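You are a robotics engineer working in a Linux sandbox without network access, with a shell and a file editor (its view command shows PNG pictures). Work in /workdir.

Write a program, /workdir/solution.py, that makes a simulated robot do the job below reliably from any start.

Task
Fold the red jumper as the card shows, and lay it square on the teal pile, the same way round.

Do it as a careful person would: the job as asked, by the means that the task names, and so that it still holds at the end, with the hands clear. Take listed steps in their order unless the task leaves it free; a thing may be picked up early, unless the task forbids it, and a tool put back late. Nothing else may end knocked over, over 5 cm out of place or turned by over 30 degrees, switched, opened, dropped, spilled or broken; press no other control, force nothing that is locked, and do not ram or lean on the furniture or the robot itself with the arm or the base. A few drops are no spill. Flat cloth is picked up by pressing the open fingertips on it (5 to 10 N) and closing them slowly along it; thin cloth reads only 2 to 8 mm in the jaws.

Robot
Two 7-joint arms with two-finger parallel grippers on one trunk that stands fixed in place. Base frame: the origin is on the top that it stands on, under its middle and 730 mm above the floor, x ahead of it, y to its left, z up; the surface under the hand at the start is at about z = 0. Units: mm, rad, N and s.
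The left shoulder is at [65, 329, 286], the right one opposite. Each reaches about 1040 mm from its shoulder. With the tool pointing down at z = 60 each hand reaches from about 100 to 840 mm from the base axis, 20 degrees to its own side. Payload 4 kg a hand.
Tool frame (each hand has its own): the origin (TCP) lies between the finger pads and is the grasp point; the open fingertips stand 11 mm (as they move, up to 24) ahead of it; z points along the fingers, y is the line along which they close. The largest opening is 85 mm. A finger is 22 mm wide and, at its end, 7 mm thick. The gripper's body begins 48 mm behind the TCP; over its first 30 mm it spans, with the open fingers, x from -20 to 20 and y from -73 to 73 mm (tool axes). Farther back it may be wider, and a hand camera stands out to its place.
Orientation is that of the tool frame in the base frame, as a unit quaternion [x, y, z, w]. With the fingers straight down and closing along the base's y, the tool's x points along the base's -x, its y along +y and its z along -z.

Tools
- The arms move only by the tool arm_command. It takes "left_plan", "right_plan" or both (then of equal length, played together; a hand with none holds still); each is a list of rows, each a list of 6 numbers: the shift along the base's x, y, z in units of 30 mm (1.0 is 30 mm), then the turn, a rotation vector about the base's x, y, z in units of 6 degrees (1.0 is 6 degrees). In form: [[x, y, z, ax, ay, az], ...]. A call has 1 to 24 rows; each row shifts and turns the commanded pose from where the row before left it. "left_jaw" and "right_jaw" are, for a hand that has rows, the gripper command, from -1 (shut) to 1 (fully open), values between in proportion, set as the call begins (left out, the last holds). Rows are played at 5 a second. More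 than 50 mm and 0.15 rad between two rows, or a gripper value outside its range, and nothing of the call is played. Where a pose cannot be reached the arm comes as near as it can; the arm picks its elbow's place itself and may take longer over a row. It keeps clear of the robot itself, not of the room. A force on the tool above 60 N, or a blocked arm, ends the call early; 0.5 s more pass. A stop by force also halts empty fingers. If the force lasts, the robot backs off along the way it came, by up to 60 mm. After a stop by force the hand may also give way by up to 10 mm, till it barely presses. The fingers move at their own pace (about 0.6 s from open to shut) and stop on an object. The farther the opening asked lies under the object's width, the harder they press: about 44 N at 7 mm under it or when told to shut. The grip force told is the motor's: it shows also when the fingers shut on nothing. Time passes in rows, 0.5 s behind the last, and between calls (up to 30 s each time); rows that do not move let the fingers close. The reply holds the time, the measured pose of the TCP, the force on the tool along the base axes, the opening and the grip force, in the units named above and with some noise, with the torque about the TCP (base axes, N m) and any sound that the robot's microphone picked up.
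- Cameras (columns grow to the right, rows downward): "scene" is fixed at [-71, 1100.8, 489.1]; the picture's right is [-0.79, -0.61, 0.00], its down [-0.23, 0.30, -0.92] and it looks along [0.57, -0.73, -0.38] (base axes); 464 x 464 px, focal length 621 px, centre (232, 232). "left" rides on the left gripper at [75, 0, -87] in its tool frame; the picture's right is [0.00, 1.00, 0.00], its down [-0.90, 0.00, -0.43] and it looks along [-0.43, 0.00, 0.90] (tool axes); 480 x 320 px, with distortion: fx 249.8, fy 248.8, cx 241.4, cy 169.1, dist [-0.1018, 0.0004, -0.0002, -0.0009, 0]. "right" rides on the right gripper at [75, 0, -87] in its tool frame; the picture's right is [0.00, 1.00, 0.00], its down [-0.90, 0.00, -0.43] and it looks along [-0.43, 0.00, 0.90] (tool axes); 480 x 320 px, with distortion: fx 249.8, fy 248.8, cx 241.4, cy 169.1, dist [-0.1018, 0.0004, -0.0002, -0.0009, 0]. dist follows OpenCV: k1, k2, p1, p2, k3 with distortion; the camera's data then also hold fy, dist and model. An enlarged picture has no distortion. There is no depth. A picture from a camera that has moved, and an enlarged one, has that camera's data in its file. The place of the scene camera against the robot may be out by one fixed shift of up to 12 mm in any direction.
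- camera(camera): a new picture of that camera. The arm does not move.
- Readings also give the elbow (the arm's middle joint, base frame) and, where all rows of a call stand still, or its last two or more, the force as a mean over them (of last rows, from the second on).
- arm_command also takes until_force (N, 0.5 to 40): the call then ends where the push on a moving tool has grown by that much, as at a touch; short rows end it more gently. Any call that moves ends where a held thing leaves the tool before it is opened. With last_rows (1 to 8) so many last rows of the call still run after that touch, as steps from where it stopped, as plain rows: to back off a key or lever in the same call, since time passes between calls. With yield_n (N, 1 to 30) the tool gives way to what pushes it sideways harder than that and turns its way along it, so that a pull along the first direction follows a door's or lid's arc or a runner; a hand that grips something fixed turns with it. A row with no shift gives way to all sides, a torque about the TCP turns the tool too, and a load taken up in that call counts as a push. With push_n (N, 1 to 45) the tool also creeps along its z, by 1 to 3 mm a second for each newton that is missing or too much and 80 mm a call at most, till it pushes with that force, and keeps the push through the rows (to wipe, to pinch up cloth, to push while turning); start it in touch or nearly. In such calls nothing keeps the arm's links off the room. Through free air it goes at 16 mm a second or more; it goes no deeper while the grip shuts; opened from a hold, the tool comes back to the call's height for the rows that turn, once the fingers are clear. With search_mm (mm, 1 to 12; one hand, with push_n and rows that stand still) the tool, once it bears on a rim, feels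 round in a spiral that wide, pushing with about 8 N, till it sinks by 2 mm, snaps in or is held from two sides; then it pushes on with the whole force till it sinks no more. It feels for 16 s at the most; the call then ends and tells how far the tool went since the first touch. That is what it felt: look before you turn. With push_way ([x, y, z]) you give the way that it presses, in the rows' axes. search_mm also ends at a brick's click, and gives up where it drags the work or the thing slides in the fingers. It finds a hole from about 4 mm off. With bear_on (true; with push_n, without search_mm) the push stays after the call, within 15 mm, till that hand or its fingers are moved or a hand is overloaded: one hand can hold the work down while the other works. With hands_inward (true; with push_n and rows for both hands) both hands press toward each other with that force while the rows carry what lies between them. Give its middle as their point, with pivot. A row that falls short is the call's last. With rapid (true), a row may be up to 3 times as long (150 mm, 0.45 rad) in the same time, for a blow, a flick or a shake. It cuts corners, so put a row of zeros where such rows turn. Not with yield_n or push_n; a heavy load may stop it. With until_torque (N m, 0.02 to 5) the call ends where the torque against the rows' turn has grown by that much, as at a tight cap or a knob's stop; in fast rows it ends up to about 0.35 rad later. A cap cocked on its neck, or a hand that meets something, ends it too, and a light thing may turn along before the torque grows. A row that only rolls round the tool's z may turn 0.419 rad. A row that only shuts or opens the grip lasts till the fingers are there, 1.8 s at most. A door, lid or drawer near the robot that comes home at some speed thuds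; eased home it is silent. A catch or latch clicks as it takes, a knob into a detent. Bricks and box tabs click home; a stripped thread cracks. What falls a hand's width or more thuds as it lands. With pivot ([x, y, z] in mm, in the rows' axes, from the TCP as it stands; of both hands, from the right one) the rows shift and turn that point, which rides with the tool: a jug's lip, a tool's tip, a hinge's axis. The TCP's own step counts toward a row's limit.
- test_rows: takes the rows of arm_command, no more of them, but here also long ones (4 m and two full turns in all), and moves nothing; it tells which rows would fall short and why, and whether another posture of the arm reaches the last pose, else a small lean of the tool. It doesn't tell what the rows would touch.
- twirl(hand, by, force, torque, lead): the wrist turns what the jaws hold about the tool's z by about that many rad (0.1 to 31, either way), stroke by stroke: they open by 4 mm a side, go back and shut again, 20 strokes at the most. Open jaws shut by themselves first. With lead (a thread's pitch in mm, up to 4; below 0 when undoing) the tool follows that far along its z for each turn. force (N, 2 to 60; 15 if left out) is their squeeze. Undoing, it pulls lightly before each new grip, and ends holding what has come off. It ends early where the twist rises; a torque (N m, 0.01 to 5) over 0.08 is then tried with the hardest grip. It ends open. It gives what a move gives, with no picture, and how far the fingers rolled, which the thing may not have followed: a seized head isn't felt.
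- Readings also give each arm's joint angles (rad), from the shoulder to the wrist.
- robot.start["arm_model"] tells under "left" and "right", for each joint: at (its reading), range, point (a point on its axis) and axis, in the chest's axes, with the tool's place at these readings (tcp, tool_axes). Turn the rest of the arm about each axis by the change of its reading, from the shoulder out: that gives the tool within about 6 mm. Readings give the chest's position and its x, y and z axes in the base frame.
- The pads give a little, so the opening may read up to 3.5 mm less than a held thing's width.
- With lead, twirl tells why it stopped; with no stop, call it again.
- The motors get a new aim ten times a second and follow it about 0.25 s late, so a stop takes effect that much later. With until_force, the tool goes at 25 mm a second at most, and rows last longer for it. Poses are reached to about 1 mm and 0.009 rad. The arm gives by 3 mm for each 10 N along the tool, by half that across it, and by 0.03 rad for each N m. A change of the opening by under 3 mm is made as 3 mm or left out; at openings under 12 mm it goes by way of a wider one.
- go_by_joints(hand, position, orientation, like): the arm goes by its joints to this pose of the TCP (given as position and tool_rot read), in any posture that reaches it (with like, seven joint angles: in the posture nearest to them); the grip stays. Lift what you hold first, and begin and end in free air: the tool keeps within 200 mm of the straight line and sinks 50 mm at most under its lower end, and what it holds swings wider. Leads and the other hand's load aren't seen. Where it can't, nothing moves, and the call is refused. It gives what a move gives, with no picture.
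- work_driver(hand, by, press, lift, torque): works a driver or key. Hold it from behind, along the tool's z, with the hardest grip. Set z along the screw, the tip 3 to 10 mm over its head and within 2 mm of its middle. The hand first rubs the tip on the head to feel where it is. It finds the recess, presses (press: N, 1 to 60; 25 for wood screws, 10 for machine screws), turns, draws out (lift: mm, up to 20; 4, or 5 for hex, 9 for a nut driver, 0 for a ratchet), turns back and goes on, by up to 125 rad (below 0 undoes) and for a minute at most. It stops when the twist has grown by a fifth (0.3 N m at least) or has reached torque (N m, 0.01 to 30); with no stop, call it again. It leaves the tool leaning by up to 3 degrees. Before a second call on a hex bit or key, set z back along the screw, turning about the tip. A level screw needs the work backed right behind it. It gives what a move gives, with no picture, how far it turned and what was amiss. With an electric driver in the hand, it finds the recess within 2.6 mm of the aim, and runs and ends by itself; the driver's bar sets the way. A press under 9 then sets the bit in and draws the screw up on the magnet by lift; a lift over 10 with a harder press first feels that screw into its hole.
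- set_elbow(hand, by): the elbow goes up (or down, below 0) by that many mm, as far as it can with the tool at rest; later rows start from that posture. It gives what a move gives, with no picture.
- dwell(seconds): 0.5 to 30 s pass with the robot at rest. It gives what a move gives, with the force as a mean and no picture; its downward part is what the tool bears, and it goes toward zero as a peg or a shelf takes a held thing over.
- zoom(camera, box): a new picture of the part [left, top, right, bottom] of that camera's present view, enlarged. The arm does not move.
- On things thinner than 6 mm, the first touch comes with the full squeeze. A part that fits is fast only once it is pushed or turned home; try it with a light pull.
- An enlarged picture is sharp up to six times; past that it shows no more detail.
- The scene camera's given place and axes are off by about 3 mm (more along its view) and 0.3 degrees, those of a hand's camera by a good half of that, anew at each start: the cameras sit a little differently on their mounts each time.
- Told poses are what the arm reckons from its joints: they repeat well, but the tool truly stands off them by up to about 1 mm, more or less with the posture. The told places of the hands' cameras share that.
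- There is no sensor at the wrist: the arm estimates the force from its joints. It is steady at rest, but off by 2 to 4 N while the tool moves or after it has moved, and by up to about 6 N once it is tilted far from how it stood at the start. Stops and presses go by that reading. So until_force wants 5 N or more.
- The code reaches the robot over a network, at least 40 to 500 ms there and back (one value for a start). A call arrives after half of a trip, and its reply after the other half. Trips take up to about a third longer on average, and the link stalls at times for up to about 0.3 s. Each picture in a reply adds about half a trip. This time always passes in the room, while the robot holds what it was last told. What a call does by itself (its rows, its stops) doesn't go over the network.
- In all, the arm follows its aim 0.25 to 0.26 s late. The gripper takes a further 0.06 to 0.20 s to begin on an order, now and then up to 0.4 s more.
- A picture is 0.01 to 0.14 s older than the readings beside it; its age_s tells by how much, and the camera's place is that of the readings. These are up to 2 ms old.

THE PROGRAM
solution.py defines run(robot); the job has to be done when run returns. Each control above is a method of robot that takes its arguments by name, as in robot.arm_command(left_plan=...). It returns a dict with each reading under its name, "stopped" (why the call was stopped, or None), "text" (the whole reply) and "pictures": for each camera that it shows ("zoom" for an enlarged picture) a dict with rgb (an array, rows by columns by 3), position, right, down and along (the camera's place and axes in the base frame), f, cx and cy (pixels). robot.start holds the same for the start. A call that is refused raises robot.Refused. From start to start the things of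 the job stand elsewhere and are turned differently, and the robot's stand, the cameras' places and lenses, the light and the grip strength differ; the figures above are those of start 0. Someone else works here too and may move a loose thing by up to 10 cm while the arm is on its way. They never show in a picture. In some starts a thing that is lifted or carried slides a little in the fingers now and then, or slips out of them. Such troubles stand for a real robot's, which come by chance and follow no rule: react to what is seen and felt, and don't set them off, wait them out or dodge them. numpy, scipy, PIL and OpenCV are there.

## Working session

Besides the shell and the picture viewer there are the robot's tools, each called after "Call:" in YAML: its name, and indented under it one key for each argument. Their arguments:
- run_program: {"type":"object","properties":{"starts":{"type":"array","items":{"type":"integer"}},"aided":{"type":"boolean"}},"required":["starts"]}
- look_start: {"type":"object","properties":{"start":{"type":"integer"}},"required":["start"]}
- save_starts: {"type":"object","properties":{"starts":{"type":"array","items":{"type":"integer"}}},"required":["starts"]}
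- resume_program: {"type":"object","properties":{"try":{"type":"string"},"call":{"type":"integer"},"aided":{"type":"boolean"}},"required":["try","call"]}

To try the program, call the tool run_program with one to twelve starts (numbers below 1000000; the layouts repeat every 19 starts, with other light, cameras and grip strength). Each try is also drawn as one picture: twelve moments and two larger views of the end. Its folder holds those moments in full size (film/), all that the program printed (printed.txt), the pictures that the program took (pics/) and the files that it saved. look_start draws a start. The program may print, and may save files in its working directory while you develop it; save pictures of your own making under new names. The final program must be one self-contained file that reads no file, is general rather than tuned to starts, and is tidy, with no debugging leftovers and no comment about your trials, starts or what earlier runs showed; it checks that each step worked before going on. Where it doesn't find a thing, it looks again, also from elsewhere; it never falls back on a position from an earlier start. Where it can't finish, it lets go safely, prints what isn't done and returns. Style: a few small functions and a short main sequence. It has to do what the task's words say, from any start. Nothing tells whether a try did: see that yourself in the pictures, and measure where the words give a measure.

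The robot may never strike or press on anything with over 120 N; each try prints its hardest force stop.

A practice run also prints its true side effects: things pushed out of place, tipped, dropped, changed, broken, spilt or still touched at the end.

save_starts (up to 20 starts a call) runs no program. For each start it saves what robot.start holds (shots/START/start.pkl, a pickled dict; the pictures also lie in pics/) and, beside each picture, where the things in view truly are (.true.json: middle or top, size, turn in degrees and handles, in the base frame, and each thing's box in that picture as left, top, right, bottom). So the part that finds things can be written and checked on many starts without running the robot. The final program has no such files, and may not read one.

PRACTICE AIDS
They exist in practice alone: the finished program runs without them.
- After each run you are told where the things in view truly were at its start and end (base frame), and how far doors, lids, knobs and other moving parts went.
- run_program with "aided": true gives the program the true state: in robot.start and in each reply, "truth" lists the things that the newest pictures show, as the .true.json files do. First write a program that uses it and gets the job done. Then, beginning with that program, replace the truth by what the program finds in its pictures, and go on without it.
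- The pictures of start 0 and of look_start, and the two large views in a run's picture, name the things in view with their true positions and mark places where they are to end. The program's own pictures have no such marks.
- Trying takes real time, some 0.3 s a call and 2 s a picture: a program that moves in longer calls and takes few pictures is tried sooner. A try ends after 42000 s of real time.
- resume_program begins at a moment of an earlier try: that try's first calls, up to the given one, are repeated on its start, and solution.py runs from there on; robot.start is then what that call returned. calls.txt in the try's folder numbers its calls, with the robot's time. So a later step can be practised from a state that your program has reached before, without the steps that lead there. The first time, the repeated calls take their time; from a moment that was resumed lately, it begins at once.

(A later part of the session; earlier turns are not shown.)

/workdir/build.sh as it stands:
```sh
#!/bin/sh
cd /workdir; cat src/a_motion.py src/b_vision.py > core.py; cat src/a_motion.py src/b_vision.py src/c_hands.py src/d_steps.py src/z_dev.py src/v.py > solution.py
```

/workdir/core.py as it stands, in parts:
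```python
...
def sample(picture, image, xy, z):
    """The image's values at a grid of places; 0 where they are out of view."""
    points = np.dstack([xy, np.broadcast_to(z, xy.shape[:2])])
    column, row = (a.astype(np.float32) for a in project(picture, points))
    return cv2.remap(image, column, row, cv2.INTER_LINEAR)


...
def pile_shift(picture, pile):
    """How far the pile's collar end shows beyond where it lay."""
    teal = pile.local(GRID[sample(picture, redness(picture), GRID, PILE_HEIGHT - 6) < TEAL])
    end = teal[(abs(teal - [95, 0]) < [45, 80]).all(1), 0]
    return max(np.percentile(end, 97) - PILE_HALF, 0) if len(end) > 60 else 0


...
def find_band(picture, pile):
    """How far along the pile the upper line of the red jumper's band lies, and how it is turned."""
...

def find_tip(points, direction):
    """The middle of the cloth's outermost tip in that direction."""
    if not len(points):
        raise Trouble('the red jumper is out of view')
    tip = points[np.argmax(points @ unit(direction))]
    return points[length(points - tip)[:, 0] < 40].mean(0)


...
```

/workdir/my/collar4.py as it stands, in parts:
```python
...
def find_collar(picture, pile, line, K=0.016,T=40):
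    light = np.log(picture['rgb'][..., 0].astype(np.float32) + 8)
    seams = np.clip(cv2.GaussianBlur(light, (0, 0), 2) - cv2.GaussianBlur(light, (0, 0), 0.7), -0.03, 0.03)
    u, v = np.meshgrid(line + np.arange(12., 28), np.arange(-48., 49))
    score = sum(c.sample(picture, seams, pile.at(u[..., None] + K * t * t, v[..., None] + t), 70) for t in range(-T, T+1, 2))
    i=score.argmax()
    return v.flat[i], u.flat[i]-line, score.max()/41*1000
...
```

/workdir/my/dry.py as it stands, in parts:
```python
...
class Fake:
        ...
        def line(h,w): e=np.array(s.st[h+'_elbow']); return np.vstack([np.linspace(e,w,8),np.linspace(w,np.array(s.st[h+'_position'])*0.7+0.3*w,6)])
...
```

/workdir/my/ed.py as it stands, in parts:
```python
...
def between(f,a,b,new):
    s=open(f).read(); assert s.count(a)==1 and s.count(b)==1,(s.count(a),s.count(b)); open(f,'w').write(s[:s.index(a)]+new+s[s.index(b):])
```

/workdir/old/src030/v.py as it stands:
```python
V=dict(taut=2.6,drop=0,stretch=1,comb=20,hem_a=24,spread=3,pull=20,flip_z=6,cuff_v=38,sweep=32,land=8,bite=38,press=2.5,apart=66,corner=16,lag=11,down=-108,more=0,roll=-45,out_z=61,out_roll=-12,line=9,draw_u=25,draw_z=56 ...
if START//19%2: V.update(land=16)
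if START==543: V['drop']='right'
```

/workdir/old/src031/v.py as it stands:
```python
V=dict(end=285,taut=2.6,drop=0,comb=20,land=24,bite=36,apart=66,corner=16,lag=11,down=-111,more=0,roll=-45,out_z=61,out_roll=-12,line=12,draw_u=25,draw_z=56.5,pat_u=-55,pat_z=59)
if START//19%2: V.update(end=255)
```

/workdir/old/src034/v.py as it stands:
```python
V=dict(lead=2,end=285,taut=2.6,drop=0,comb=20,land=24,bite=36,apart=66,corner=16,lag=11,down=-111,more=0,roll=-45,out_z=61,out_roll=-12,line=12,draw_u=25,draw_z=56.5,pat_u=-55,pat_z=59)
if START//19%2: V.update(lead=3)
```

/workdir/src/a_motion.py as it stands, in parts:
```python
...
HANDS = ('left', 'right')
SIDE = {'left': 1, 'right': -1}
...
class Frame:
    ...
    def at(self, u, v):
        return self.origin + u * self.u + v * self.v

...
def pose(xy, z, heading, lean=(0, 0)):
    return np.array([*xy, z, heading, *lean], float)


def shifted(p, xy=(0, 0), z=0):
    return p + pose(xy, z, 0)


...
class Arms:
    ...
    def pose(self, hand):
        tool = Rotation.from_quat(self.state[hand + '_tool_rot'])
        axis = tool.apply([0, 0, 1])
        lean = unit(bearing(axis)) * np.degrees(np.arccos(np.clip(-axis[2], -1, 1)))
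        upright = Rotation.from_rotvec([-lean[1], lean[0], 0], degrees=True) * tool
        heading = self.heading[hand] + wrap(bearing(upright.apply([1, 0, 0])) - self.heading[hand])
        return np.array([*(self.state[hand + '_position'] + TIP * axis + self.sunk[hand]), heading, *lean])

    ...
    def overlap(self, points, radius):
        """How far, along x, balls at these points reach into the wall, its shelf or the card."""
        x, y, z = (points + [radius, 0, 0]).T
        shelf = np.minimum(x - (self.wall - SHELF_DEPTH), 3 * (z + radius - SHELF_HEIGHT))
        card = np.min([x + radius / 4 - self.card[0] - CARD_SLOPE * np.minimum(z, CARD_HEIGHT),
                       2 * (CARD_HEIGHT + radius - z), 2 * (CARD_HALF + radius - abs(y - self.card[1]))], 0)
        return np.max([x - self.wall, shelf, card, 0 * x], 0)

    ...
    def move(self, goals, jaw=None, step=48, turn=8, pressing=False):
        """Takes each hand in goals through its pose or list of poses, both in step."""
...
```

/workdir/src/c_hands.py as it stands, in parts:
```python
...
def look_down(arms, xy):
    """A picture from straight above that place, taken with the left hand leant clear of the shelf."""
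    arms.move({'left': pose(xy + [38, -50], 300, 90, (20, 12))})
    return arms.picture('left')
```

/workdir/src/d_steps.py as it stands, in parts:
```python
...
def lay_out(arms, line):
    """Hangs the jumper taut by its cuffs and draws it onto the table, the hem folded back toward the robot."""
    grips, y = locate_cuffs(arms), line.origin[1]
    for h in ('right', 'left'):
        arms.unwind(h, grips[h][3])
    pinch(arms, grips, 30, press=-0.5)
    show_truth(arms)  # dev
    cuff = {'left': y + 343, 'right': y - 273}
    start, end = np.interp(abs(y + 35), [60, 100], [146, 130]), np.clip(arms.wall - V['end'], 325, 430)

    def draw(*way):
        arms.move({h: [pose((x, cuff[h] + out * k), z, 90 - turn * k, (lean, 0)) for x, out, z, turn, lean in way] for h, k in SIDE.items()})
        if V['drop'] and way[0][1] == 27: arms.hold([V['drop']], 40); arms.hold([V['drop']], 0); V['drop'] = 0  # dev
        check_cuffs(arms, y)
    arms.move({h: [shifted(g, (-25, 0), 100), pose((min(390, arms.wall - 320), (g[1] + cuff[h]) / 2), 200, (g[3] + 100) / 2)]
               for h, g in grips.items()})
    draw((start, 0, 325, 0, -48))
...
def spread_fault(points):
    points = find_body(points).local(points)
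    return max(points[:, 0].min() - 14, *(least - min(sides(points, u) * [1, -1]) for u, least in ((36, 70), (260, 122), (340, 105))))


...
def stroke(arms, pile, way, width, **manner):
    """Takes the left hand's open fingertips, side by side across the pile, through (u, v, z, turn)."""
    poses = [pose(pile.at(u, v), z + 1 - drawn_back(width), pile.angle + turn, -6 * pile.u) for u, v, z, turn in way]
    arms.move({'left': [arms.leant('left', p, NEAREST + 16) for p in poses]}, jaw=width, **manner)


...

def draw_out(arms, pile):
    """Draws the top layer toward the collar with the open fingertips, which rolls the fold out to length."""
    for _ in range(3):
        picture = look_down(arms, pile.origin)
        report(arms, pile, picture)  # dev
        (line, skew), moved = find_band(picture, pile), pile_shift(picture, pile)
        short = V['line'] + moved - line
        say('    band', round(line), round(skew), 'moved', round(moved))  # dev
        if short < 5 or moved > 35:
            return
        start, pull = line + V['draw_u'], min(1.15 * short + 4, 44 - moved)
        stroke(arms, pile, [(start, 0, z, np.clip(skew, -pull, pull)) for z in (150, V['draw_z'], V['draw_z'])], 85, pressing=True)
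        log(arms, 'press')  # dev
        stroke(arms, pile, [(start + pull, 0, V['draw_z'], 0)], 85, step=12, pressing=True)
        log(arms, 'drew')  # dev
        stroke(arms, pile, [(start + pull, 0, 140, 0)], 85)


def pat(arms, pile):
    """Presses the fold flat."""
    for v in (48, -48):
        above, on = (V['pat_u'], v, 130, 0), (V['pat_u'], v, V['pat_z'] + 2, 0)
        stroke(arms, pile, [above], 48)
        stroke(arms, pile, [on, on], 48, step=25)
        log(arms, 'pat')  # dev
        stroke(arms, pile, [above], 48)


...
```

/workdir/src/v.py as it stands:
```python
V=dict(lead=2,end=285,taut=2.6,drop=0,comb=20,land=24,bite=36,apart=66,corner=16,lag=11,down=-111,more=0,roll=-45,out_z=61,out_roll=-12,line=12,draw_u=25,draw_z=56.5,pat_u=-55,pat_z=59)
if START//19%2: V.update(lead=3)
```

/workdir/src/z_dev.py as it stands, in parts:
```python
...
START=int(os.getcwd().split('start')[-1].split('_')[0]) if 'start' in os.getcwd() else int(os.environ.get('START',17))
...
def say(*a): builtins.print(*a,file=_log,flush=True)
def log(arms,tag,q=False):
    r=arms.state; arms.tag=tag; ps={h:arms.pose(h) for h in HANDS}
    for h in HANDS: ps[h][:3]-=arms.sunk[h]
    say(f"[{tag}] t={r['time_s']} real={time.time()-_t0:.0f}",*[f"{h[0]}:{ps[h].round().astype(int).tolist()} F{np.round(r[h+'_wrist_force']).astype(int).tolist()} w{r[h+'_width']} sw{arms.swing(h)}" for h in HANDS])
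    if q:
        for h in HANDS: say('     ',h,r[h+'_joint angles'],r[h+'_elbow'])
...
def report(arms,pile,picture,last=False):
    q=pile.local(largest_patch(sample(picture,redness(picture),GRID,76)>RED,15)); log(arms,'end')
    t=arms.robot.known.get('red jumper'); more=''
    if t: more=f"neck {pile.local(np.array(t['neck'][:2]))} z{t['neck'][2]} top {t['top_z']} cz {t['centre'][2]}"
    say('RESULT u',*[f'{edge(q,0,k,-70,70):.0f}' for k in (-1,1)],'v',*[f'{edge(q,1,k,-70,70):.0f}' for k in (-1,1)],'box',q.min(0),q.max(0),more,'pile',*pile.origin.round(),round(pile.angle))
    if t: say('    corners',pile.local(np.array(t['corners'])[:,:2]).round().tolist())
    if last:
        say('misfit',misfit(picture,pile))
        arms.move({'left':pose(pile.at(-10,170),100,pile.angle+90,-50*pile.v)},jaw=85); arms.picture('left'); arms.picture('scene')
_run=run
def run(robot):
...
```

View /workdir/my/m.png

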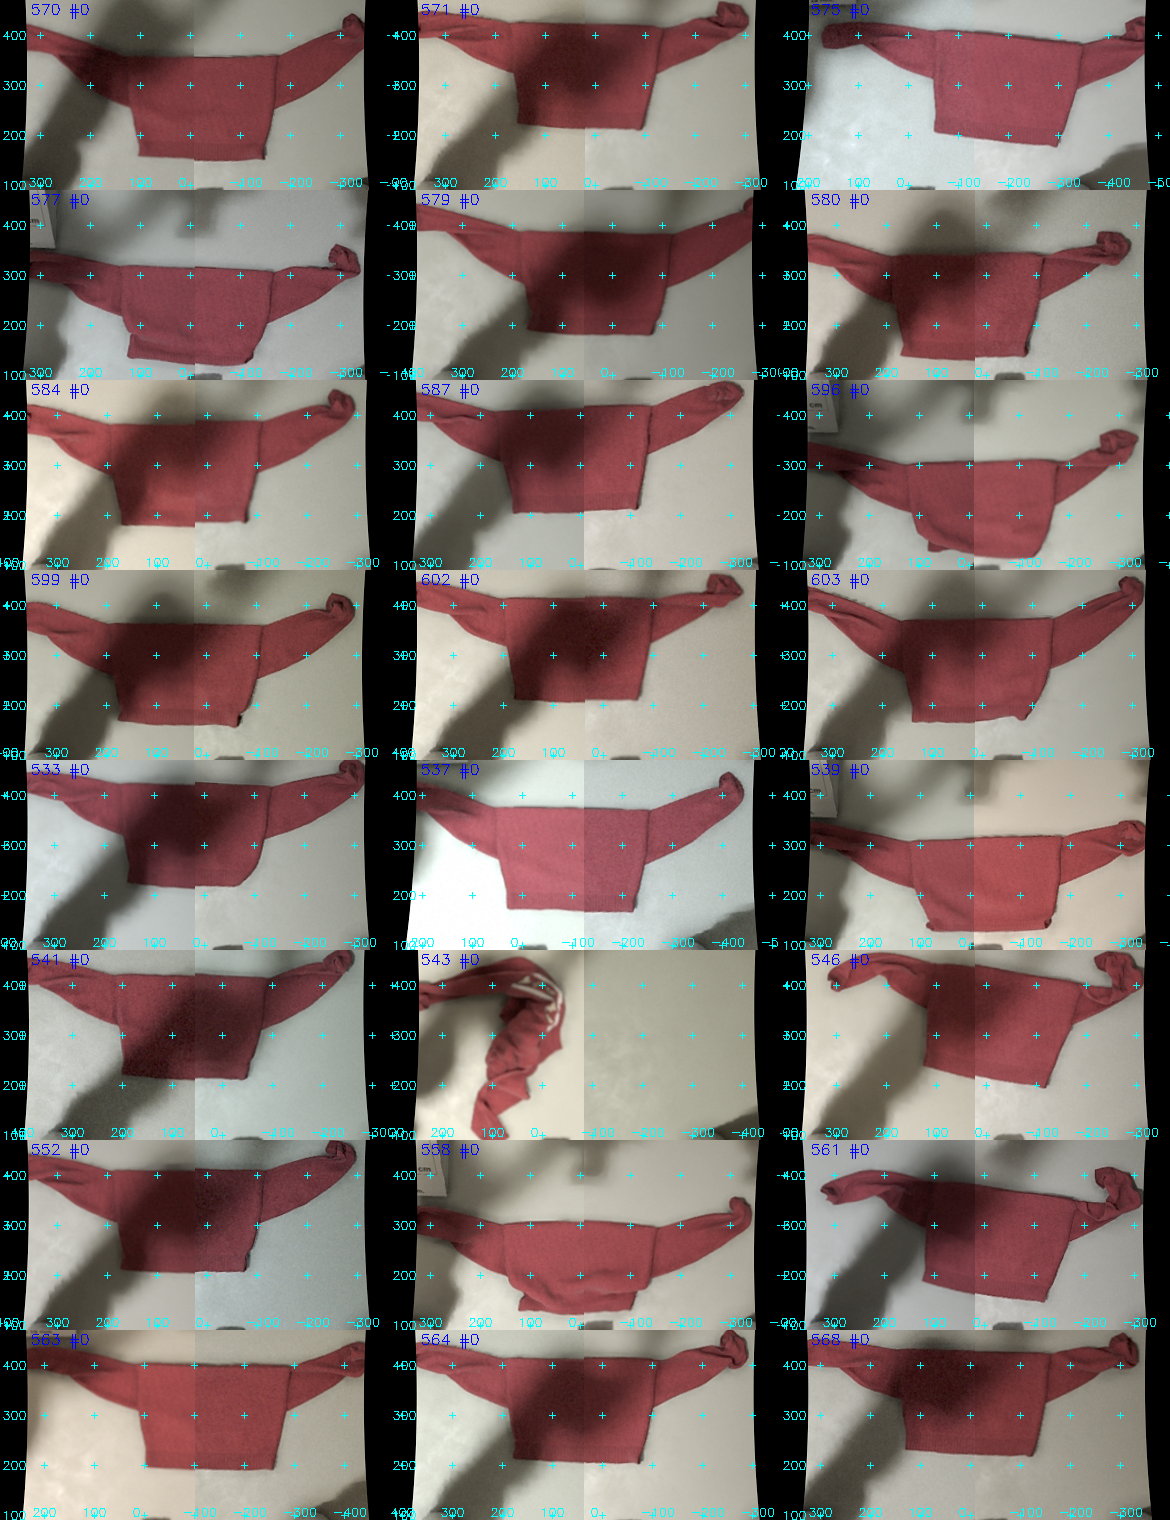

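```bash
cd /workdir; grep -h -c . /dev/null; for d in runs/029_* runs/030_* runs/031_* runs/034_*; do s=${d##*start}; echo -n "$s(L$((s%19))): "; grep -h ' fault ' $d/log.txt | awk '{ if ($2=="fault") printf "%s %s | ", $1,$3; else if ($4+0>0) printf "%s %s %s | ",$1,$2,$4 }'; echo; done | cut -c1-150; cat my/ed.py; cat my/dry.py
```

```text
0
495(L1): spread -19.0 | fold_hem -33.0 | 
496(L2): spread -15.0 | fold_hem -31.0 | 
500(L6): spread -16.0 | fold_side right 9.0 | fold_hem -35.0 | 
502(L8): spread 118.0 | spread -11.0 | fold_side right 9.0 | fold_hem -35.0 | 
503(L9): spread -20.0 | fold_hem -33.0 | 
504(L10): spread -12.0 | fold_hem -35.0 | 
513(L0): spread -18.0 | fold_hem -37.0 | 
515(L2): spread -11.0 | fold_hem -33.0 | 
518(L5): spread -18.0 | fold_hem -36.0 | 
522(L9): spread -20.0 | fold_hem -33.0 | 
524(L11): spread 135.0 | spread 135.0 | spread 137.0 | 
527(L14): spread -22.0 | fold_hem -34.0 | 
533(L1): spread -12.0 | fold_hem -41.0 | 
537(L5): spread -21.0 | fold_hem -46.0 | 
539(L7): spread 12.0 | spread 10.0 | spread 11.0 | fold_side left 23.0 | lay_sleeve left 190.0 | lay_sleeve left 194.0 | lay_sleeve left 194.0 | 
541(L9): spread -15.0 | fold_hem -43.0 | 
543(L11): spread 175.0 | spread inf | spread inf | 
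546(L14): spread -17.0 | fold_hem 142.0 | fold_hem 142.0 | fold_hem 142.0 | 
552(L1): spread -17.0 | fold_hem -39.0 | 
558(L7): spread 74.0 | spread 126.0 | spread inf | 
561(L10): spread -9.0 | fold_side left 14.0 | fold_side left 14.0 | fold_side left 14.0 | 
563(L12): spread -15.0 | fold_side left 3.0 | fold_hem -37.0 | 
564(L13): spread -17.0 | fold_hem -37.0 | 
568(L17): spread -19.0 | fold_hem -39.0 | 
570(L0): spread -15.0 | fold_side left 1.0 | fold_hem -32.0 | 
571(L1): spread -16.0 | fold_hem -39.0 | 
575(L5): spread -5.0 | fold_side right 12.0 | fold_hem -35.0 | 
577(L7): spread -10.0 | draw_back -13.0 | 
579(L9): spread -13.0 | fold_hem -32.0 | 
580(L10): spread -15.0 | fold_hem 140.0 | fold_hem 140.0 | fold_hem -30.0 | 
584(L14): spread -14.0 | fold_hem -32.0 | 
587(L17): spread -17.0 | fold_hem -35.0 | 
596(L7): spread inf | spread inf | spread inf | 
599(L10): spread -13.0 | fold_hem -39.0 | 
602(L13): spread -16.0 | fold_hem -35.0 | 
603(L14): spread -10.0 | fold_hem -34.0 | 
876(L2): spread -13.0 | fold_hem -36.0 | 
880(L6): spread -18.0 | fold_hem -33.0 | 
881(L7): spread 22.0 | spread 109.0 | spread inf | 
885(L11): spread -16.0 | fold_hem -37.0 | 
889(L15): spread -17.0 | fold_hem -34.0 | 
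892(L18): spread -12.0 | fold_hem -37.0 | 
896(L3): spread -16.0 | fold_hem -37.0 | 
900(L7): spread 3.0 | spread inf | spread inf | 
901(L8): spread -18.0 | fold_hem -34.0 | 
905(L12): spread -18.0 | fold_hem -32.0 | 
907(L14): spread -16.0 | fold_side left 2.0 | fold_hem -37.0 | 
909(L16): spread -19.0 | fold_hem -32.0 | 
A,B,C,D,Z='src/a_motion.py','src/b_vision.py','src/c_hands.py','src/d_steps.py','src/z_dev.py'
def sub(f,a,b):
    s=open(f).read(); assert s.count(a)==1,(f,a,s.count(a)); open(f,'w').write(s.replace(a,b))
def between(f,a,b,new):
    s=open(f).read(); assert s.count(a)==1 and s.count(b)==1,(s.count(a),s.count(b)); open(f,'w').write(s[:s.index(a)]+new+s[s.index(b):])
"""dry run of solution.py against a fake robot with made-up silhouettes: dry.py layout..."""
import sys,os,json,glob; sys.path.insert(0,'/workdir'); sys.path.insert(0,'/workdir/my')
import numpy as np, pickle, cv2
from scipy.spatial.transform import Rotation as Rot
import solution as S
from heaps import truth
LAY={0:(558,605,288,612,-74),1:(610,670,336,649,-54),2:(554,309,273,418,-115),3:(605,410,326,434,-102),4:(411,722,122,725,-71),5:(557,318,288,343,-71),6:(614,325,331,268,-66),7:(459,474,186,491,-83),8:(613,417,334,461,-109),9:(610,702,330,678,-81),10:(508,684,228,646,-123),11:(607,362,336,388,-93),12:(555,346,272,388,-111),13:(606,684,328,644,-90),14:(561,670,278,641,-123),15:(606,446,320,398,-109),16:(604,428,323,444,-90),17:(610,620,329,684,-115),18:(563,459,285,397,-97)}
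class Fake:
    class Refused(Exception): pass
    def __init__(s,k):
        s.start=pickle.load(open(f'/workdir/shots/{k}/start.pkl','rb')); s.st=dict(s.start); s.n=0; s.sw={h:0 for h in S.HANDS}; s.said=-9; s.L=LAY[k]
    def out(s): s.st['stopped']=None; return dict(s.st)
    def fix(s,h):
        p=np.array(s.st[h+'_position']); R=Rot.from_quat(s.st[h+'_tool_rot']); w=p-R.apply([0,0,310]); a=S.Arms(s); a.state=s.st
        j=S.joint_angles(h,w,R,s.sw[h]); s.st[h+'_joint angles']=j.round(2).tolist(); s.st[h+'_elbow']=S.elbow_at(h,w,s.sw[h]).round().tolist(); d=np.linalg.norm(w-S.shoulder(h))
        o=S.OTHER[h]; ow=np.array(s.st[o+'_position'])-Rot.from_quat(s.st[o+'_tool_rot']).apply([0,0,310])
        def line(h,w): e=np.array(s.st[h+'_elbow']); return np.vstack([np.linspace(e,w,8),np.linspace(w,np.array(s.st[h+'_position'])*0.7+0.3*w,6)])
        gap=S.length(line(h,w)[:,None]-line(o,ow)[None]).min()
        cam=p+R.apply([75,0,-87]); cx,cy=s.L[:2]; near=[q.round() for q in (cam,*np.linspace(p,w,6)[1:]) if (q[2]<300 and abs(q[1]-cy)<255 and q[0]>cx-76+0.5*q[2]-50) or q[0]>cx+135-(22 if q is cam else 55)]
        e=np.array(s.st[h+'_elbow']); arm=np.vstack([np.linspace(S.shoulder(h),e,8),np.linspace(e,w,10)]); shelf=np.hypot(np.maximum(cx+135-250-arm[:,0],0),np.maximum(608-arm[:,2],0))
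        if shelf[7]<72 or shelf.min()<52: near.append(f'shelf {shelf[7]:.0f} {shelf.min():.0f}')
        if e[1]<cy-1052: near.append(f'side {e}')
        if os.environ.get('TRACE') and int(os.environ['TRACE'])>s.n>20 and s.n%2==0 and h==os.environ.get('H','right'): print(s.n,h,p.round(),w.round(),e,round(s.sw[h]),np.array2string(j,precision=2),round(shelf.min()))
        if (d>733 or d<250 or j[5]>2 or gap<135 or near) and s.n>s.said+5: s.said=s.n; print('   KIN',h,p.round(),w.round(),round(d),np.array2string(j,precision=2),'gap',round(gap),near)
    def go_by_joints(s,hand,position,orientation,like):
        s.st[hand+'_position']=position; s.st[hand+'_tool_rot']=orientation; a=S.Arms(s); a.state=s.st; p=a.pose(hand)
        s.sw[hand]=min(range(-30,70,3),key=lambda w:abs(S.joint_angles(hand,S.wrist_at(p),S.rotation(p),w)-like)[:4].sum()); s.fix(hand); return s.out()
    def set_elbow(s,hand,by):
        a=S.Arms(s); a.state=s.st; w=S.wrist_at(a.pose(hand)); z=s.st[hand+'_elbow'][2]+by; k=1 if s.sw[hand]>=0 else -1
        s.sw[hand]=k*min(range(10,90),key=lambda q:abs(S.elbow_at(hand,w,k*q)[2]-z)); s.fix(hand); return s.out()
    def arm_command(s,**a):
        n=len(a.get('left_plan',a.get('right_plan'))); assert 1<=n<=24
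        for h in S.HANDS:
            if h+'_jaw' in a: s.st[h+'_width']=max((a[h+'_jaw']+1)*42.5,7)
        for i in range(n):
            s.n+=1
            for h in S.HANDS:
                if h+'_plan' in a:
                    r=np.array(a[h+'_plan'][i]); assert np.linalg.norm(r[:3])*30<=50 and np.radians(np.linalg.norm(r[3:])*6)<=0.15,r
                    p0,R0=np.array(s.st[h+'_position']),Rot.from_quat(s.st[h+'_tool_rot']); R1=Rot.from_rotvec(r[3:]*6,degrees=True)*R0
                    s.sw[h]=float(S.drifting(h,np.array([p0-R0.apply([0,0,310]),p0+r[:3]*30-R1.apply([0,0,310])]),Rot.concatenate([R0,R1]),s.sw[h])[-1,0])
                    s.st[h+'_position']=(s.st[h+'_position']+r[:3]*30).tolist(); s.st[h+'_tool_rot']=(Rot.from_rotvec(r[3:]*6,degrees=True)*Rot.from_quat(s.st[h+'_tool_rot'])).as_quat().tolist(); s.fix(h)
        return s.out()
    def dwell(s,seconds): return s.out()
    def camera(s,camera): return s.start
def shape(polys,o):
    m=np.zeros(S.GRID.shape[:2],np.uint8)
    for p in polys: cv2.fillPoly(m,[((np.array(p)+o-S.GRID[0,0])/2)[:,::-1].round().astype(np.int32)],1)
    return S.GRID[m>0]
def patch(k):
    L=LAY[k]; t=truth(k); c=np.array(t['centre'][:2]); oc=np.array(t['own_corners'])[:,:2]; H=S.Frame(c,S.bearing(oc[0]-oc[1])-90)
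    S.find_card=lambda p,n=None:np.array([L[0]-88.,L[1]]); S.find_pile=lambda p:S.Frame(L[2:4],L[4]+90)
    S.find_tip=lambda pts,way:H.at(34,71) if way>0 else H.at(32,-100)
    def half(k,st):
        b={0:[(0,0),(0,40),(42,148),(150,148),(355,129),(355,0)],1:[(0,0),(0,40),(20,87),(355,87),(355,0)]}[min(st,1)]
        s={0:[[(42,148),(150,148),(180,330),(140,340)]],1:[[(60,80),(170,80),(150,280),(110,280)]],2:[]}[st]
        return [[(u,k*v) for u,v in p] for p in [b]+s]
    seq=[[[(-55,129),(-55,-129),(150,-148),(150,148)],[(100,-330),(140,-330),(140,330),(100,330)]]]+[half(1,a)+half(-1,b) for a,b in ((0,0),(1,0),(1,1),(2,1),(2,2))]+[[[(0,40),(10,88),(185,88),(185,-88),(10,-88),(0,-40)]]]
    def look(arms,y,level=8):
        real_look(arms,y,level); return shape(seq.pop(0),[min(arms.wall-425,260)+int(os.environ.get('DX',0)),y])
    S.look=look; S.report=lambda *a:None; S.misfit=lambda *a:0; S.pile_shift=lambda *a:0; _b=[(-20,8),(10,0)]; S.find_band=lambda *a:_b.pop(0)
    lp=S.largest_patch
real_look=S.look; lp=S.largest_patch
if __name__=='__main__':
    if os.environ.get('Q'): S.log=lambda *a:None
    for k in map(int,sys.argv[1:]):
        print('=====',k); patch(k); f=Fake(k); S.run(f); print('rows',f.n)
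```

```bash
cd /workdir; grep -n -B3 'fold_hem fault 140' runs/031_start580/log.txt | cut -c1-230; grep -v 'elbow' runs/031_start577/log.txt | cut -c1-200 | sed -n '12,45p'
```

```text
87-<run_path>.Trouble: a move ended 104 mm short (stopped in row 3 (left hand): the arm was blocked (forearm on something outside); the commanded pose is now the measured one)
88-[look] t=395.2 real=4496 l:[287, 163, 381, 90, 0, 6] F[1, 0, -4] w40.0 sw1 r:[288, -97, 380, -90, 0, -6] F[0, -1, 0] w40.5 sw2
89-    truth centre=[401, 41, 10] own_corners=[[482, -4, 5], [504, 60, 13], [273, -2, 22], [272, 75, 35]] neck=[209, 24, 2] top_z=39 0.43
90:    fold_hem fault 140.0 30:68/-88 55:81/-88 100:87/-66 160:94/-91 220:94/-92 280:88/-78 340:81/-59 ends -7 358
--
95-    elbow left 41 -> 27 [459. 175. 475.] drift [-2.]
96-[look] t=428.8 real=4522 l:[286, 163, 380, 90, 0, 5] F[0, 1, -3] w40.0 sw1 r:[287, -97, 380, -90, 0, -6] F[0, 0, 0] w40.5 sw2
97-    truth centre=[401, 41, 10] own_corners=[[482, -4, 5], [504, 60, 13], [273, -2, 22], [272, 75, 35]] neck=[209, 24, 2] top_z=39 0.43
98:    fold_hem fault 140.0 30:68/-88 55:81/-88 100:87/-66 160:94/-93 220:93/-93 280:87/-78 340:80/-60 ends -7 358
      left [0.597, 0.578, 0.642, 2.456, -0.815, 0.291, -0.459] [255.9, 204.1, 636.1]
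      right [0.583, 0.555, 0.572, 2.442, -0.934, 0.367, 2.744] [251.0, -212.1, 642.1]
[look] t=121.0 real=1443 l:[231, 120, 380, 87, 0, 6] F[0, -1, 1] w40.3 sw1 r:[231, -140, 380, -90, 0, -6] F[0, 0, 1] w39.6 sw-1
    truth centre=[262, -10, 6] own_corners=[[314, 318, 18], [339, -274, 4], [216, -177, 1], [222, 135, 1]] neck=[169, -18, 4] top_z=29 0.58
    hem [161.3 106. ] [ 149.3 -104. ] 314.7
[down] t=132.7 real=1469 l:[145, 106, 1, -90, 2, 3] F[-2, 0, 9] w34.6 sw5 r:[133, -104, 2, -70, 5, -4] F[-2, -2, 7] w34.6 sw0
[shut] t=134.1 real=1512 l:[161, 106, 2, -90, 4, 3] F[0, -2, 10] w2.5 sw3 r:[149, -103, 3, -70, 5, -3] F[-2, -1, 9] w3.2 sw-1
[flipped] t=154.2 real=2144 l:[492, 99, 9, -90, 3, 0] F[1, -1, 0] w2.5 sw-27 r:[492, -116, 9, -90, 5, 0] F[0, -2, 2] w3.2 sw-36
[look] t=183.9 real=2363 l:[232, 121, 380, 87, 1, 6] F[-1, -1, 1] w40.3 sw1 r:[230, -140, 381, -90, 1, -6] F[0, -1, 1] w40.3 sw0
    truth centre=[347, -20, 5] own_corners=[[319, 305, 17], [340, -275, 5], [245, -185, 9], [234, 120, 1]] neck=[185, -32, 2] top_z=29 0.87
    spread fault -10.0 220:94/-134 280:233/-264 340:331/-320 ends 182 546
[down] t=197.9 real=2385 l:[214, 62, 2, 91, 6, -6] F[-1, 0, 6] w34.6 sw0 r:[215, -114, 1, -89, 5, 0] F[0, -2, 6] w34.6 sw-6
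[shut] t=201.0 real=2470 l:[231, 63, 3, 90, 6, -6] F[-3, -2, 6] w2.5 sw-1 r:[234, -113, 2, -90, 6, 1] F[0, 0, 5] w6.5 sw-4
[laid] t=208.4 real=2688 l:[199, 62, 9, 91, 15, -3] F[1, -1, 1] w2.5 sw-25 r:[202, -114, 8, -90, 11, -4] F[1, 0, 1] w2.9 sw-24
[look] t=233.6 real=2766 l:[231, 120, 380, 87, 0, 6] F[0, -1, 2] w40.3 sw2 r:[230, -140, 380, -90, 0, -6] F[0, -1, 1] w40.0 sw2
    truth centre=[329, -21, 5] own_corners=[[321, 300, 18], [340, -275, 5], [216, -185, 6], [208, 121, 1]] neck=[168, -34, 2] top_z=29 0.86
    draw_back fault -13.0 160:-27/-75 220:163/-179 280:243/-270 340:333/-320 ends 162 520
    frame [165.3 -26.2] 0.43859266366712313 30:124/-119 55:179/-165 100:243/-237 160:348/-308 220:147/-142 280:132/-134 340:122/-113 ends -4 355
[down] t=252.4 real=2796 l:[226, 121, 1, 0, -1, -5] F[-1, 2, 12] w38.5 sw-1 r:[502, 94, 2, 1, 6, -6] F[0, -1, 4] w36.0 sw-22
[shut] t=255.7 real=2876 l:[226, 100, 3, 0, 0, -6] F[0, -3, 13] w4.3 sw-5 r:[503, 75, 3, 1, 6, -6] F[1, 0, 5] w2.5 sw-21
[laid] t=266.9 real=3185 l:[227, 36, 16, 0, 6, 25] F[1, 0, 1] w3.2 sw-37 r:[503, 30, 11, -1, 9, 25] F[1, -1, 2] w2.5 sw52
   TROUBLE arm_command stopped in row 4 (right hand): the arm was blocked (forearm on something outside); the commanded pose is now the measured one [] [([226.7, 133.6, 175.4], [1.934, 0.126, 1.194, 2
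   TROUBLE arm_command stopped in row 4 (right hand): the arm was blocked (forearm on something outside); the commanded pose is now the measured one [] [([226.5, 133.8, 179.3], [1.979, 0.119, 1.239, 2
   TROUBLE arm_command stopped in row 4 (right hand): the arm was blocked (forearm on something outside); the commanded pose is now the measured one [] [([227.1, 133.7, 183.9], [2.056, 0.11, 1.319, 2.
Traceback (most recent call last):
  File "solution.py", line 958, in run
    fold_jumper(arms)
    ~~~~~~~~~~~^^^^^^
  File "solution.py", line 943, in fold_jumper
    points = repeat(arms, body, points, step, fault, hand)
  File "solution.py", line 827, in repeat
    points = frame.local(look(arms, frame.origin[1]))
                         ~~~~^^^^^^^^^^^^^^^^^^^^^^^
  File "solution.py", line 548, in look
```

```bash
cd /workdir; python3 - <<'E'
import sys; sys.path.insert(0,'my'); from ed import *
sub(D,"np.clip(arms.wall - V['end'], 325, 430)","np.clip(arms.wall - 285, 362, 430)")
sub(D,"""        arms.move({h: [pose((x, cuff[h] + out * k), z, 90 - turn * k, (lean, 0)) for x, out, z, turn, lean in way] for h, k in SIDE.items()})
        if V['drop']""","""        ways = {h: [pose((x, cuff[h] + out * k), z, 90 - turn * k, (lean, 0)) for x, out, z, turn, lean in way] for h, k in SIDE.items()}
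        arms.move({h: [shifted(p, (-arms.overlap(p[:3], 28), 0)) for p in ways[h]] for h in HANDS})
        if V['drop']""")
sub(D,"((36, 70), (260, 122), (340, 105))","((36, 70), (260, 115), (340, 92))")
sub(B,"def find_tip(","""def find_collar(picture, pile, line):
    \"\"\"How far off the pile's middle the collar lies, from the dark arc of its seam above the band's line.\"\"\"
    light = np.log(picture['rgb'][..., 0].astype(np.float32) + 8)
    seams = np.clip(cv2.GaussianBlur(light, (0, 0), 2) - cv2.GaussianBlur(light, (0, 0), 0.7), -0.03, 0.03)
    u, v = np.mgrid[12:28, -48:49][..., None]
    score = sum(sample(picture, seams, pile.at(line + u + 0.016 * t * t, v + t), 70) for t in range(-48, 49, 2))
    return v.flat[score.argmax()]


def find_tip(""")
between(D,"def draw_out(","def pat(",'''def draw_out(arms, pile):
    """Draws the top layer out to length and its collar to the middle; once the pile comes along, it is taut."""
    before = np.inf
    if V['shear']:  # dev
        picture = look_down(arms, pile.origin); report(arms, pile, picture); line = find_band(picture, pile)[0]; say('    shear from', find_collar(picture, pile, line), 'by', V['shear'])  # dev
        stroke(arms, pile, [(line + 25, 0, z, 0) for z in (150, V['draw_z'], V['draw_z'])], 85, pressing=True)  # dev
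        stroke(arms, pile, [(line + 25, V['shear'], V['draw_z'], 0)], 85, step=12, pressing=True)  # dev
        stroke(arms, pile, [(line + 25, V['shear'], 140, 0)], 85)  # dev
    for _ in range(3):
        picture = look_down(arms, pile.origin)
        report(arms, pile, picture)  # dev
        (line, skew), moved = find_band(picture, pile), pile_shift(picture, pile)
        short, off = V['line'] + moved - line, find_collar(picture, pile, line)
        say('    band', round(line), round(skew), 'moved', round(moved), 'collar', off)  # dev
        if (short < 6 and abs(off) < 9) or moved > before + 6:
            return
        start, pull, before = line + V['draw_u'], np.clip(1.15 * short + 4, 0, 42), moved
        stroke(arms, pile, [(start, off, z, np.clip(skew, -pull, pull)) for z in (150, V['draw_z'], V['draw_z'])], 85, pressing=True)
        log(arms, 'press')  # dev
        stroke(arms, pile, [(start + pull, -0.3 * off, V['draw_z'], 0)], 85, step=12, pressing=True)
        log(arms, 'drew')  # dev
        stroke(arms, pile, [(start + pull, -0.3 * off, 140, 0)], 85)


''')
sub(Z,"""    if last:
""","""    if last:
        for n,t in arms.robot.known.items():
            if 'jumper' in n: say('    FINAL',n,{k:v for k,v in t.items() if k not in ('box',)})
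""")
open('src/v.py','w').write("""V=dict(lead=3,shear=0,taut=2.6,drop=0,comb=20,land=24,bite=36,apart=66,corner=16,lag=11,down=-106,more=0,roll=-45,out_z=61,out_roll=-12,line=12,draw_u=25,draw_z=56.5,pat_u=-55,pat_z=59)
if START//19%2 and START%19!=7: V['shear']=22 if START%4==1 else -22
""")
sub('my/dry.py',"S.pile_shift=lambda *a:0;","S.pile_shift=lambda *a:0; S.find_collar=lambda *a:4;")
E
./build.sh; (Q=1 START=0 python3 my/dry.py 7 > /tmp/d7.txt 2>&1 &  Q=1 DX=10 START=0 python3 my/dry.py 10 > /tmp/d10.txt 2>&1; wait); grep -v elbow /tmp/d7.txt /tmp/d10.txt | cut -c1-200
```

```text
/tmp/d7.txt:===== 7
/tmp/d7.txt:variant {'lead': 3, 'shear': 0, 'taut': 2.6, 'drop': 0, 'comb': 20, 'land': 24, 'bite': 36, 'apart': 66, 'corner': 16, 'lag': 11, 'down': -106, 'more': 0, 'roll': -45, 'out_z': 61, 'out_ro
/tmp/d7.txt:    tips [348.7 151.5] [432.9   2.6]
/tmp/d7.txt:   KIN right [383. -20. 204.] [383. -20. 514.] 503 [ 0.76  0.43 -0.    1.66 -0.    1.05 -1.42] gap 220 ['shelf 158 50']
/tmp/d7.txt:   KIN right [ 155. -340.  347.] [ 276. -340.  633.] 409 [-1.5   0.65 -2.29  2.    0.15  1.85  0.63] gap 524 ['side [  79. -584.  621.]']
/tmp/d7.txt:   KIN right [ 156. -328.  298.] [ 276. -328.  584.] 368 [-1.31  0.76 -2.24  2.13  0.21  1.72  0.79] gap 545 ['side [ 135. -609.  593.]']
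/tmp/d7.txt:    hem [137.3 104. ] [ 137.3 -124. ] 320.7
/tmp/d7.txt:    spread fault -16.0 220:167/-165 280:287/-285 340:333/-334 ends 168 524
/tmp/d7.txt:    frame [169.7 -10. ] 1.3027551975274565e-14 30:121/-121 55:179/-177 100:267/-265 160:336/-336 220:143/-143 280:137/-137 340:133/-133 ends -2 354
/tmp/d7.txt:   KIN right [ 384. -140.  194.] [ 384. -140.  504.] 434 [ 0.32  0.3  -0.27  1.91  0.1   0.94 -0.63] gap 337 ['shelf 165 51']
/tmp/d7.txt:   KIN left [233. 136.  41.] [244. 163. 349.] 256 [ 1.    0.5   0.34  2.49 -1.07  0.29  0.35] gap 129 []
/tmp/d7.txt:   KIN left [232. 113.  46.] [235. 135. 356.] 271 [ 1.14  0.5   0.4   2.44 -0.91  0.31  0.09] gap 132 []
/tmp/d7.txt:    fold_side left fault -5.0 30:87/-121 55:87/-177 100:245/-265 160:211/-336 220:87/-143 280:87/-137 340:87/-133 ends -2 354
/tmp/d7.txt:   KIN left [384. 120. 194.] [384. 120. 504.] 443 [ 0.42  0.32 -0.21  1.88  0.08  0.95 -0.66] gap 333 ['shelf 163 51']
/tmp/d7.txt:   KIN left [ 505. -137.  100.] [ 464. -169.  406.] 653 [ 1.14  1.06  0.67  0.96 -0.43  1.24 -0.63] gap 132 []
/tmp/d7.txt:   KIN left [ 505. -119.   25.] [ 464. -151.  331.] 630 [ 1.14  1.12  0.64  1.1  -0.47  1.05 -0.58] gap 123 []
/tmp/d7.txt:   KIN right [231. -90.  73.] [219. -19. 374.] 360 [ 1.7   0.67  0.86  2.16 -0.48  0.75 -0.53] gap 130 []
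/tmp/d7.txt:    fold_side right fault -5.0 30:87/-87 55:87/-87 100:245/-245 160:211/-209 220:87/-87 280:87/-87 340:87/-87 ends -2 354
/tmp/d7.txt:    lay_sleeve left fault -39.0 30:87/-87 55:87/-87 100:87/-245 160:87/-209 220:87/-87 280:87/-87 340:87/-87 ends -2 354
/tmp/d7.txt:    lay_sleeve right fault -39.0 30:87/-87 55:87/-87 100:87/-87 160:87/-87 220:87/-87 280:87/-87 340:87/-87 ends -2 354
/tmp/d7.txt:   KIN left [513.  56.  27.] [467. 110. 329.] 465 [ 0.96  0.89  0.74  1.8  -1.14  0.7  -1.15] gap 133 []
/tmp/d7.txt:    fold_hem fault -39.0 30:89/-89 55:89/-89 100:89/-89 160:89/-89 ends -2 184
/tmp/d7.txt:   KIN left [216. 436. 322.] [111. 373. 607.] 328 [-1.32 -0.66 -0.16  2.26 -0.36  1.21 -0.32] gap 125 []
/tmp/d7.txt:   KIN left [226. 447. 294.] [143. 395. 588.] 320 [-1.63 -0.6  -0.37  2.29 -0.46  1.21  0.08] gap 128 []
/tmp/d7.txt:    band -20 8 moved 0 collar 4
/tmp/d7.txt:   KIN left [217. 441. 308.] [123. 383. 598.] 322 [-1.54 -0.64 -0.26  2.28 -0.43  1.24 -0.05] gap 116 []
/tmp/d7.txt:    band 10 0 moved 0 collar 4
/tmp/d7.txt:rows 748
/tmp/d10.txt:===== 10
/tmp/d10.txt:variant {'lead': 3, 'shear': 0, 'taut': 2.6, 'drop': 0, 'comb': 20, 'land': 24, 'bite': 36, 'apart': 66, 'corner': 16, 'lag': 11, 'down': -106, 'more': 0, 'roll': -45, 'out_z': 61, 'out_r
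/tmp/d10.txt:    tips [448.1 329.3] [453.  158.4]
/tmp/d10.txt:    hem [195.3 152. ] [195.3 -74. ] 378.7
/tmp/d10.txt:    spread fault -16.0 280:170/-168 340:288/-286 ends 228 584
/tmp/d10.txt:    frame [229.7  39.8] -0.11550982887580627 30:125/-123 55:181/-180 100:271/-266 160:334/-336 220:143/-142 280:137/-136 340:132/-132 ends -2 355
/tmp/d10.txt:   KIN right [562. 147.  26.] [490. 179. 326.] 667 [ 1.11  1.23  0.73  0.87 -0.49  1.1  -0.62] gap 124 []
/tmp/d10.txt:    fold_side left fault -5.0 30:87/-123 55:87/-180 100:261/-266 160:171/-335 220:87/-142 280:87/-136 340:88/-132 ends -2 355
/tmp/d10.txt:   KIN left [562. -87. 126.] [ 491. -119.  426.] 638 [ 1.03  0.95  0.52  1.05 -0.21  1.1  -0.63] gap 135 []
/tmp/d10.txt:   KIN right [291. -89.  24.] [ 291. -121.  332.] 315 [ 0.92  0.6   0.25  2.3  -0.89  0.29  0.14] gap 127 []
/tmp/d10.txt:    fold_side right fault -4.0 30:87/-88 55:87/-88 100:261/-250 160:171/-188 220:87/-88 280:87/-88 340:88/-88 ends -2 354
/tmp/d10.txt:    lay_sleeve left fault -38.0 30:87/-88 55:87/-88 100:87/-250 160:87/-188 220:87/-88 280:87/-88 340:88/-88 ends -2 354
/tmp/d10.txt:    lay_sleeve right fault -37.0 30:87/-88 55:87/-88 100:87/-88 160:87/-88 220:87/-88 280:87/-88 340:88/-88 ends -2 354
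/tmp/d10.txt:    fold_hem fault -41.0 30:89/-88 55:89/-88 100:89/-88 160:89/-88 ends -2 182
/tmp/d10.txt:   KIN right [215. 371. 275.] [234. 307. 578.] 722 [ 1.25  1.   -0.34  0.38  0.19  1.59 -0.18] gap 131 []
/tmp/d10.txt:    band -20 8 moved 0 collar 4
/tmp/d10.txt:    band 10 0 moved 0 collar 4
/tmp/d10.txt:rows 763
```

```bash
cd /workdir; head -24 /tmp/d7.txt | cut -c1-170; grep -n 'elbow\|drawn\|slack' runs/034_start900/log.txt | head -12 | cut -c1-170
```

```text
===== 7
variant {'lead': 3, 'shear': 0, 'taut': 2.6, 'drop': 0, 'comb': 20, 'land': 24, 'bite': 36, 'apart': 66, 'corner': 16, 'lag': 11, 'down': -106, 'more': 0, 'roll': -45, 'o
    elbow right 0 -> -12 [254. -76. 514.] cost 1 gap 488
    tips [348.7 151.5] [432.9   2.6]
   KIN right [383. -20. 204.] [383. -20. 514.] 503 [ 0.76  0.43 -0.    1.66 -0.    1.05 -1.42] gap 220 ['shelf 158 50']
    elbow left 0 -> -12 [350. 200. 512.] cost 1 gap 222
    elbow right 0 -> -15 [383. -20. 514.] cost 1 gap 222
   KIN right [ 155. -340.  347.] [ 276. -340.  633.] 409 [-1.5   0.65 -2.29  2.    0.15  1.85  0.63] gap 524 ['side [  79. -584.  621.]']
   KIN right [ 156. -328.  298.] [ 276. -328.  584.] 368 [-1.31  0.76 -2.24  2.13  0.21  1.72  0.79] gap 545 ['side [ 135. -609.  593.]']
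    elbow left -35 -> -15 [331. 335. 440.] cost 6 gap 516
    elbow right 65 -> -12 [ 331. -330.  440.] cost 6 gap 516
    elbow right -14 -> -24 [ 341. -331.  396.] cost 5 gap 450
    elbow right -19 -> -33 [ 333. -294.  343.] cost 2 gap 280
    elbow left -15 -> -30 [332. 297. 343.] cost 2 gap 280
    hem [137.3 104. ] [ 137.3 -124. ] 320.7
    elbow left 20 -> 12 [129.  88. 333.] cost 1 gap 175
    elbow right 2 -> -12 [ 289. -127.  488.] cost 3 gap 234
    elbow left 14 -> -21 [289. 107. 488.] cost 3 gap 234
    elbow right -20 -> -30 [ 380. -127.  443.] cost 1 gap 218
    spread fault -16.0 220:167/-165 280:287/-285 340:333/-334 ends 168 524
    frame [169.7 -10. ] 1.3027551975274565e-14 30:121/-121 55:179/-177 100:267/-265 160:336/-336 220:143/-143 280:137/-137 340:133/-133 ends -2 354
   KIN right [ 384. -140.  194.] [ 384. -140.  504.] 434 [ 0.32  0.3  -0.27  1.91  0.1   0.94 -0.63] gap 337 ['shelf 165 51']
    elbow right 5 -> -18 [ 384. -140.  504.] cost 2 gap 355
    elbow left 4 -> -12 [238. 169. 382.] cost 1 gap 145
2:    elbow right 0 -> -12 [ 272. -130.  515.] cost 1 gap 533
5:    elbow left 1 -> -12 [345. 171. 511.] cost 1 gap 223
6:    elbow right 1 -> -15 [384. -49. 514.] cost 1 gap 223
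7:    elbow right -12 -> -21 [443.   0. 383.] cost 1 gap 175
11:[slack] t=69.4 real=351 l:[146, 332, 325, 90, -23, 0] F[1, 0, 0] w3.2 sw22 r:[146, -283, 325, 90, -23, 0] F[1, 1, 0] w4.7 sw20
18:    elbow left -5 -> -15 [315. 336. 440.] cost 6 gap 481
19:    elbow right -7 -> -18 [ 317. -322.  439.] cost 6 gap 481
20:[drawn] t=93.2 real=997 l:[325, 337, 12, 70, 0, 7] F[-1, -1, 2] w3.2 sw-15 r:[324, -324, 12, 110, 0, -4] F[2, 0, 0] w4.7 sw-15
23:    elbow left -15 -> -36 [324. 297. 343.] cost 3 gap 242
24:    elbow right -15 -> -36 [ 325. -301.  345.] cost 3 gap 242
30:    elbow right 0 -> -18 [279. -80. 470.] cost 13 gap 184
31:    elbow left 18 -> -24 [279. 105. 470.] cost 13 gap 184
```

```bash
cd /workdir; ./build.sh; cp -r src old/src035
```

```text
(no output)
```

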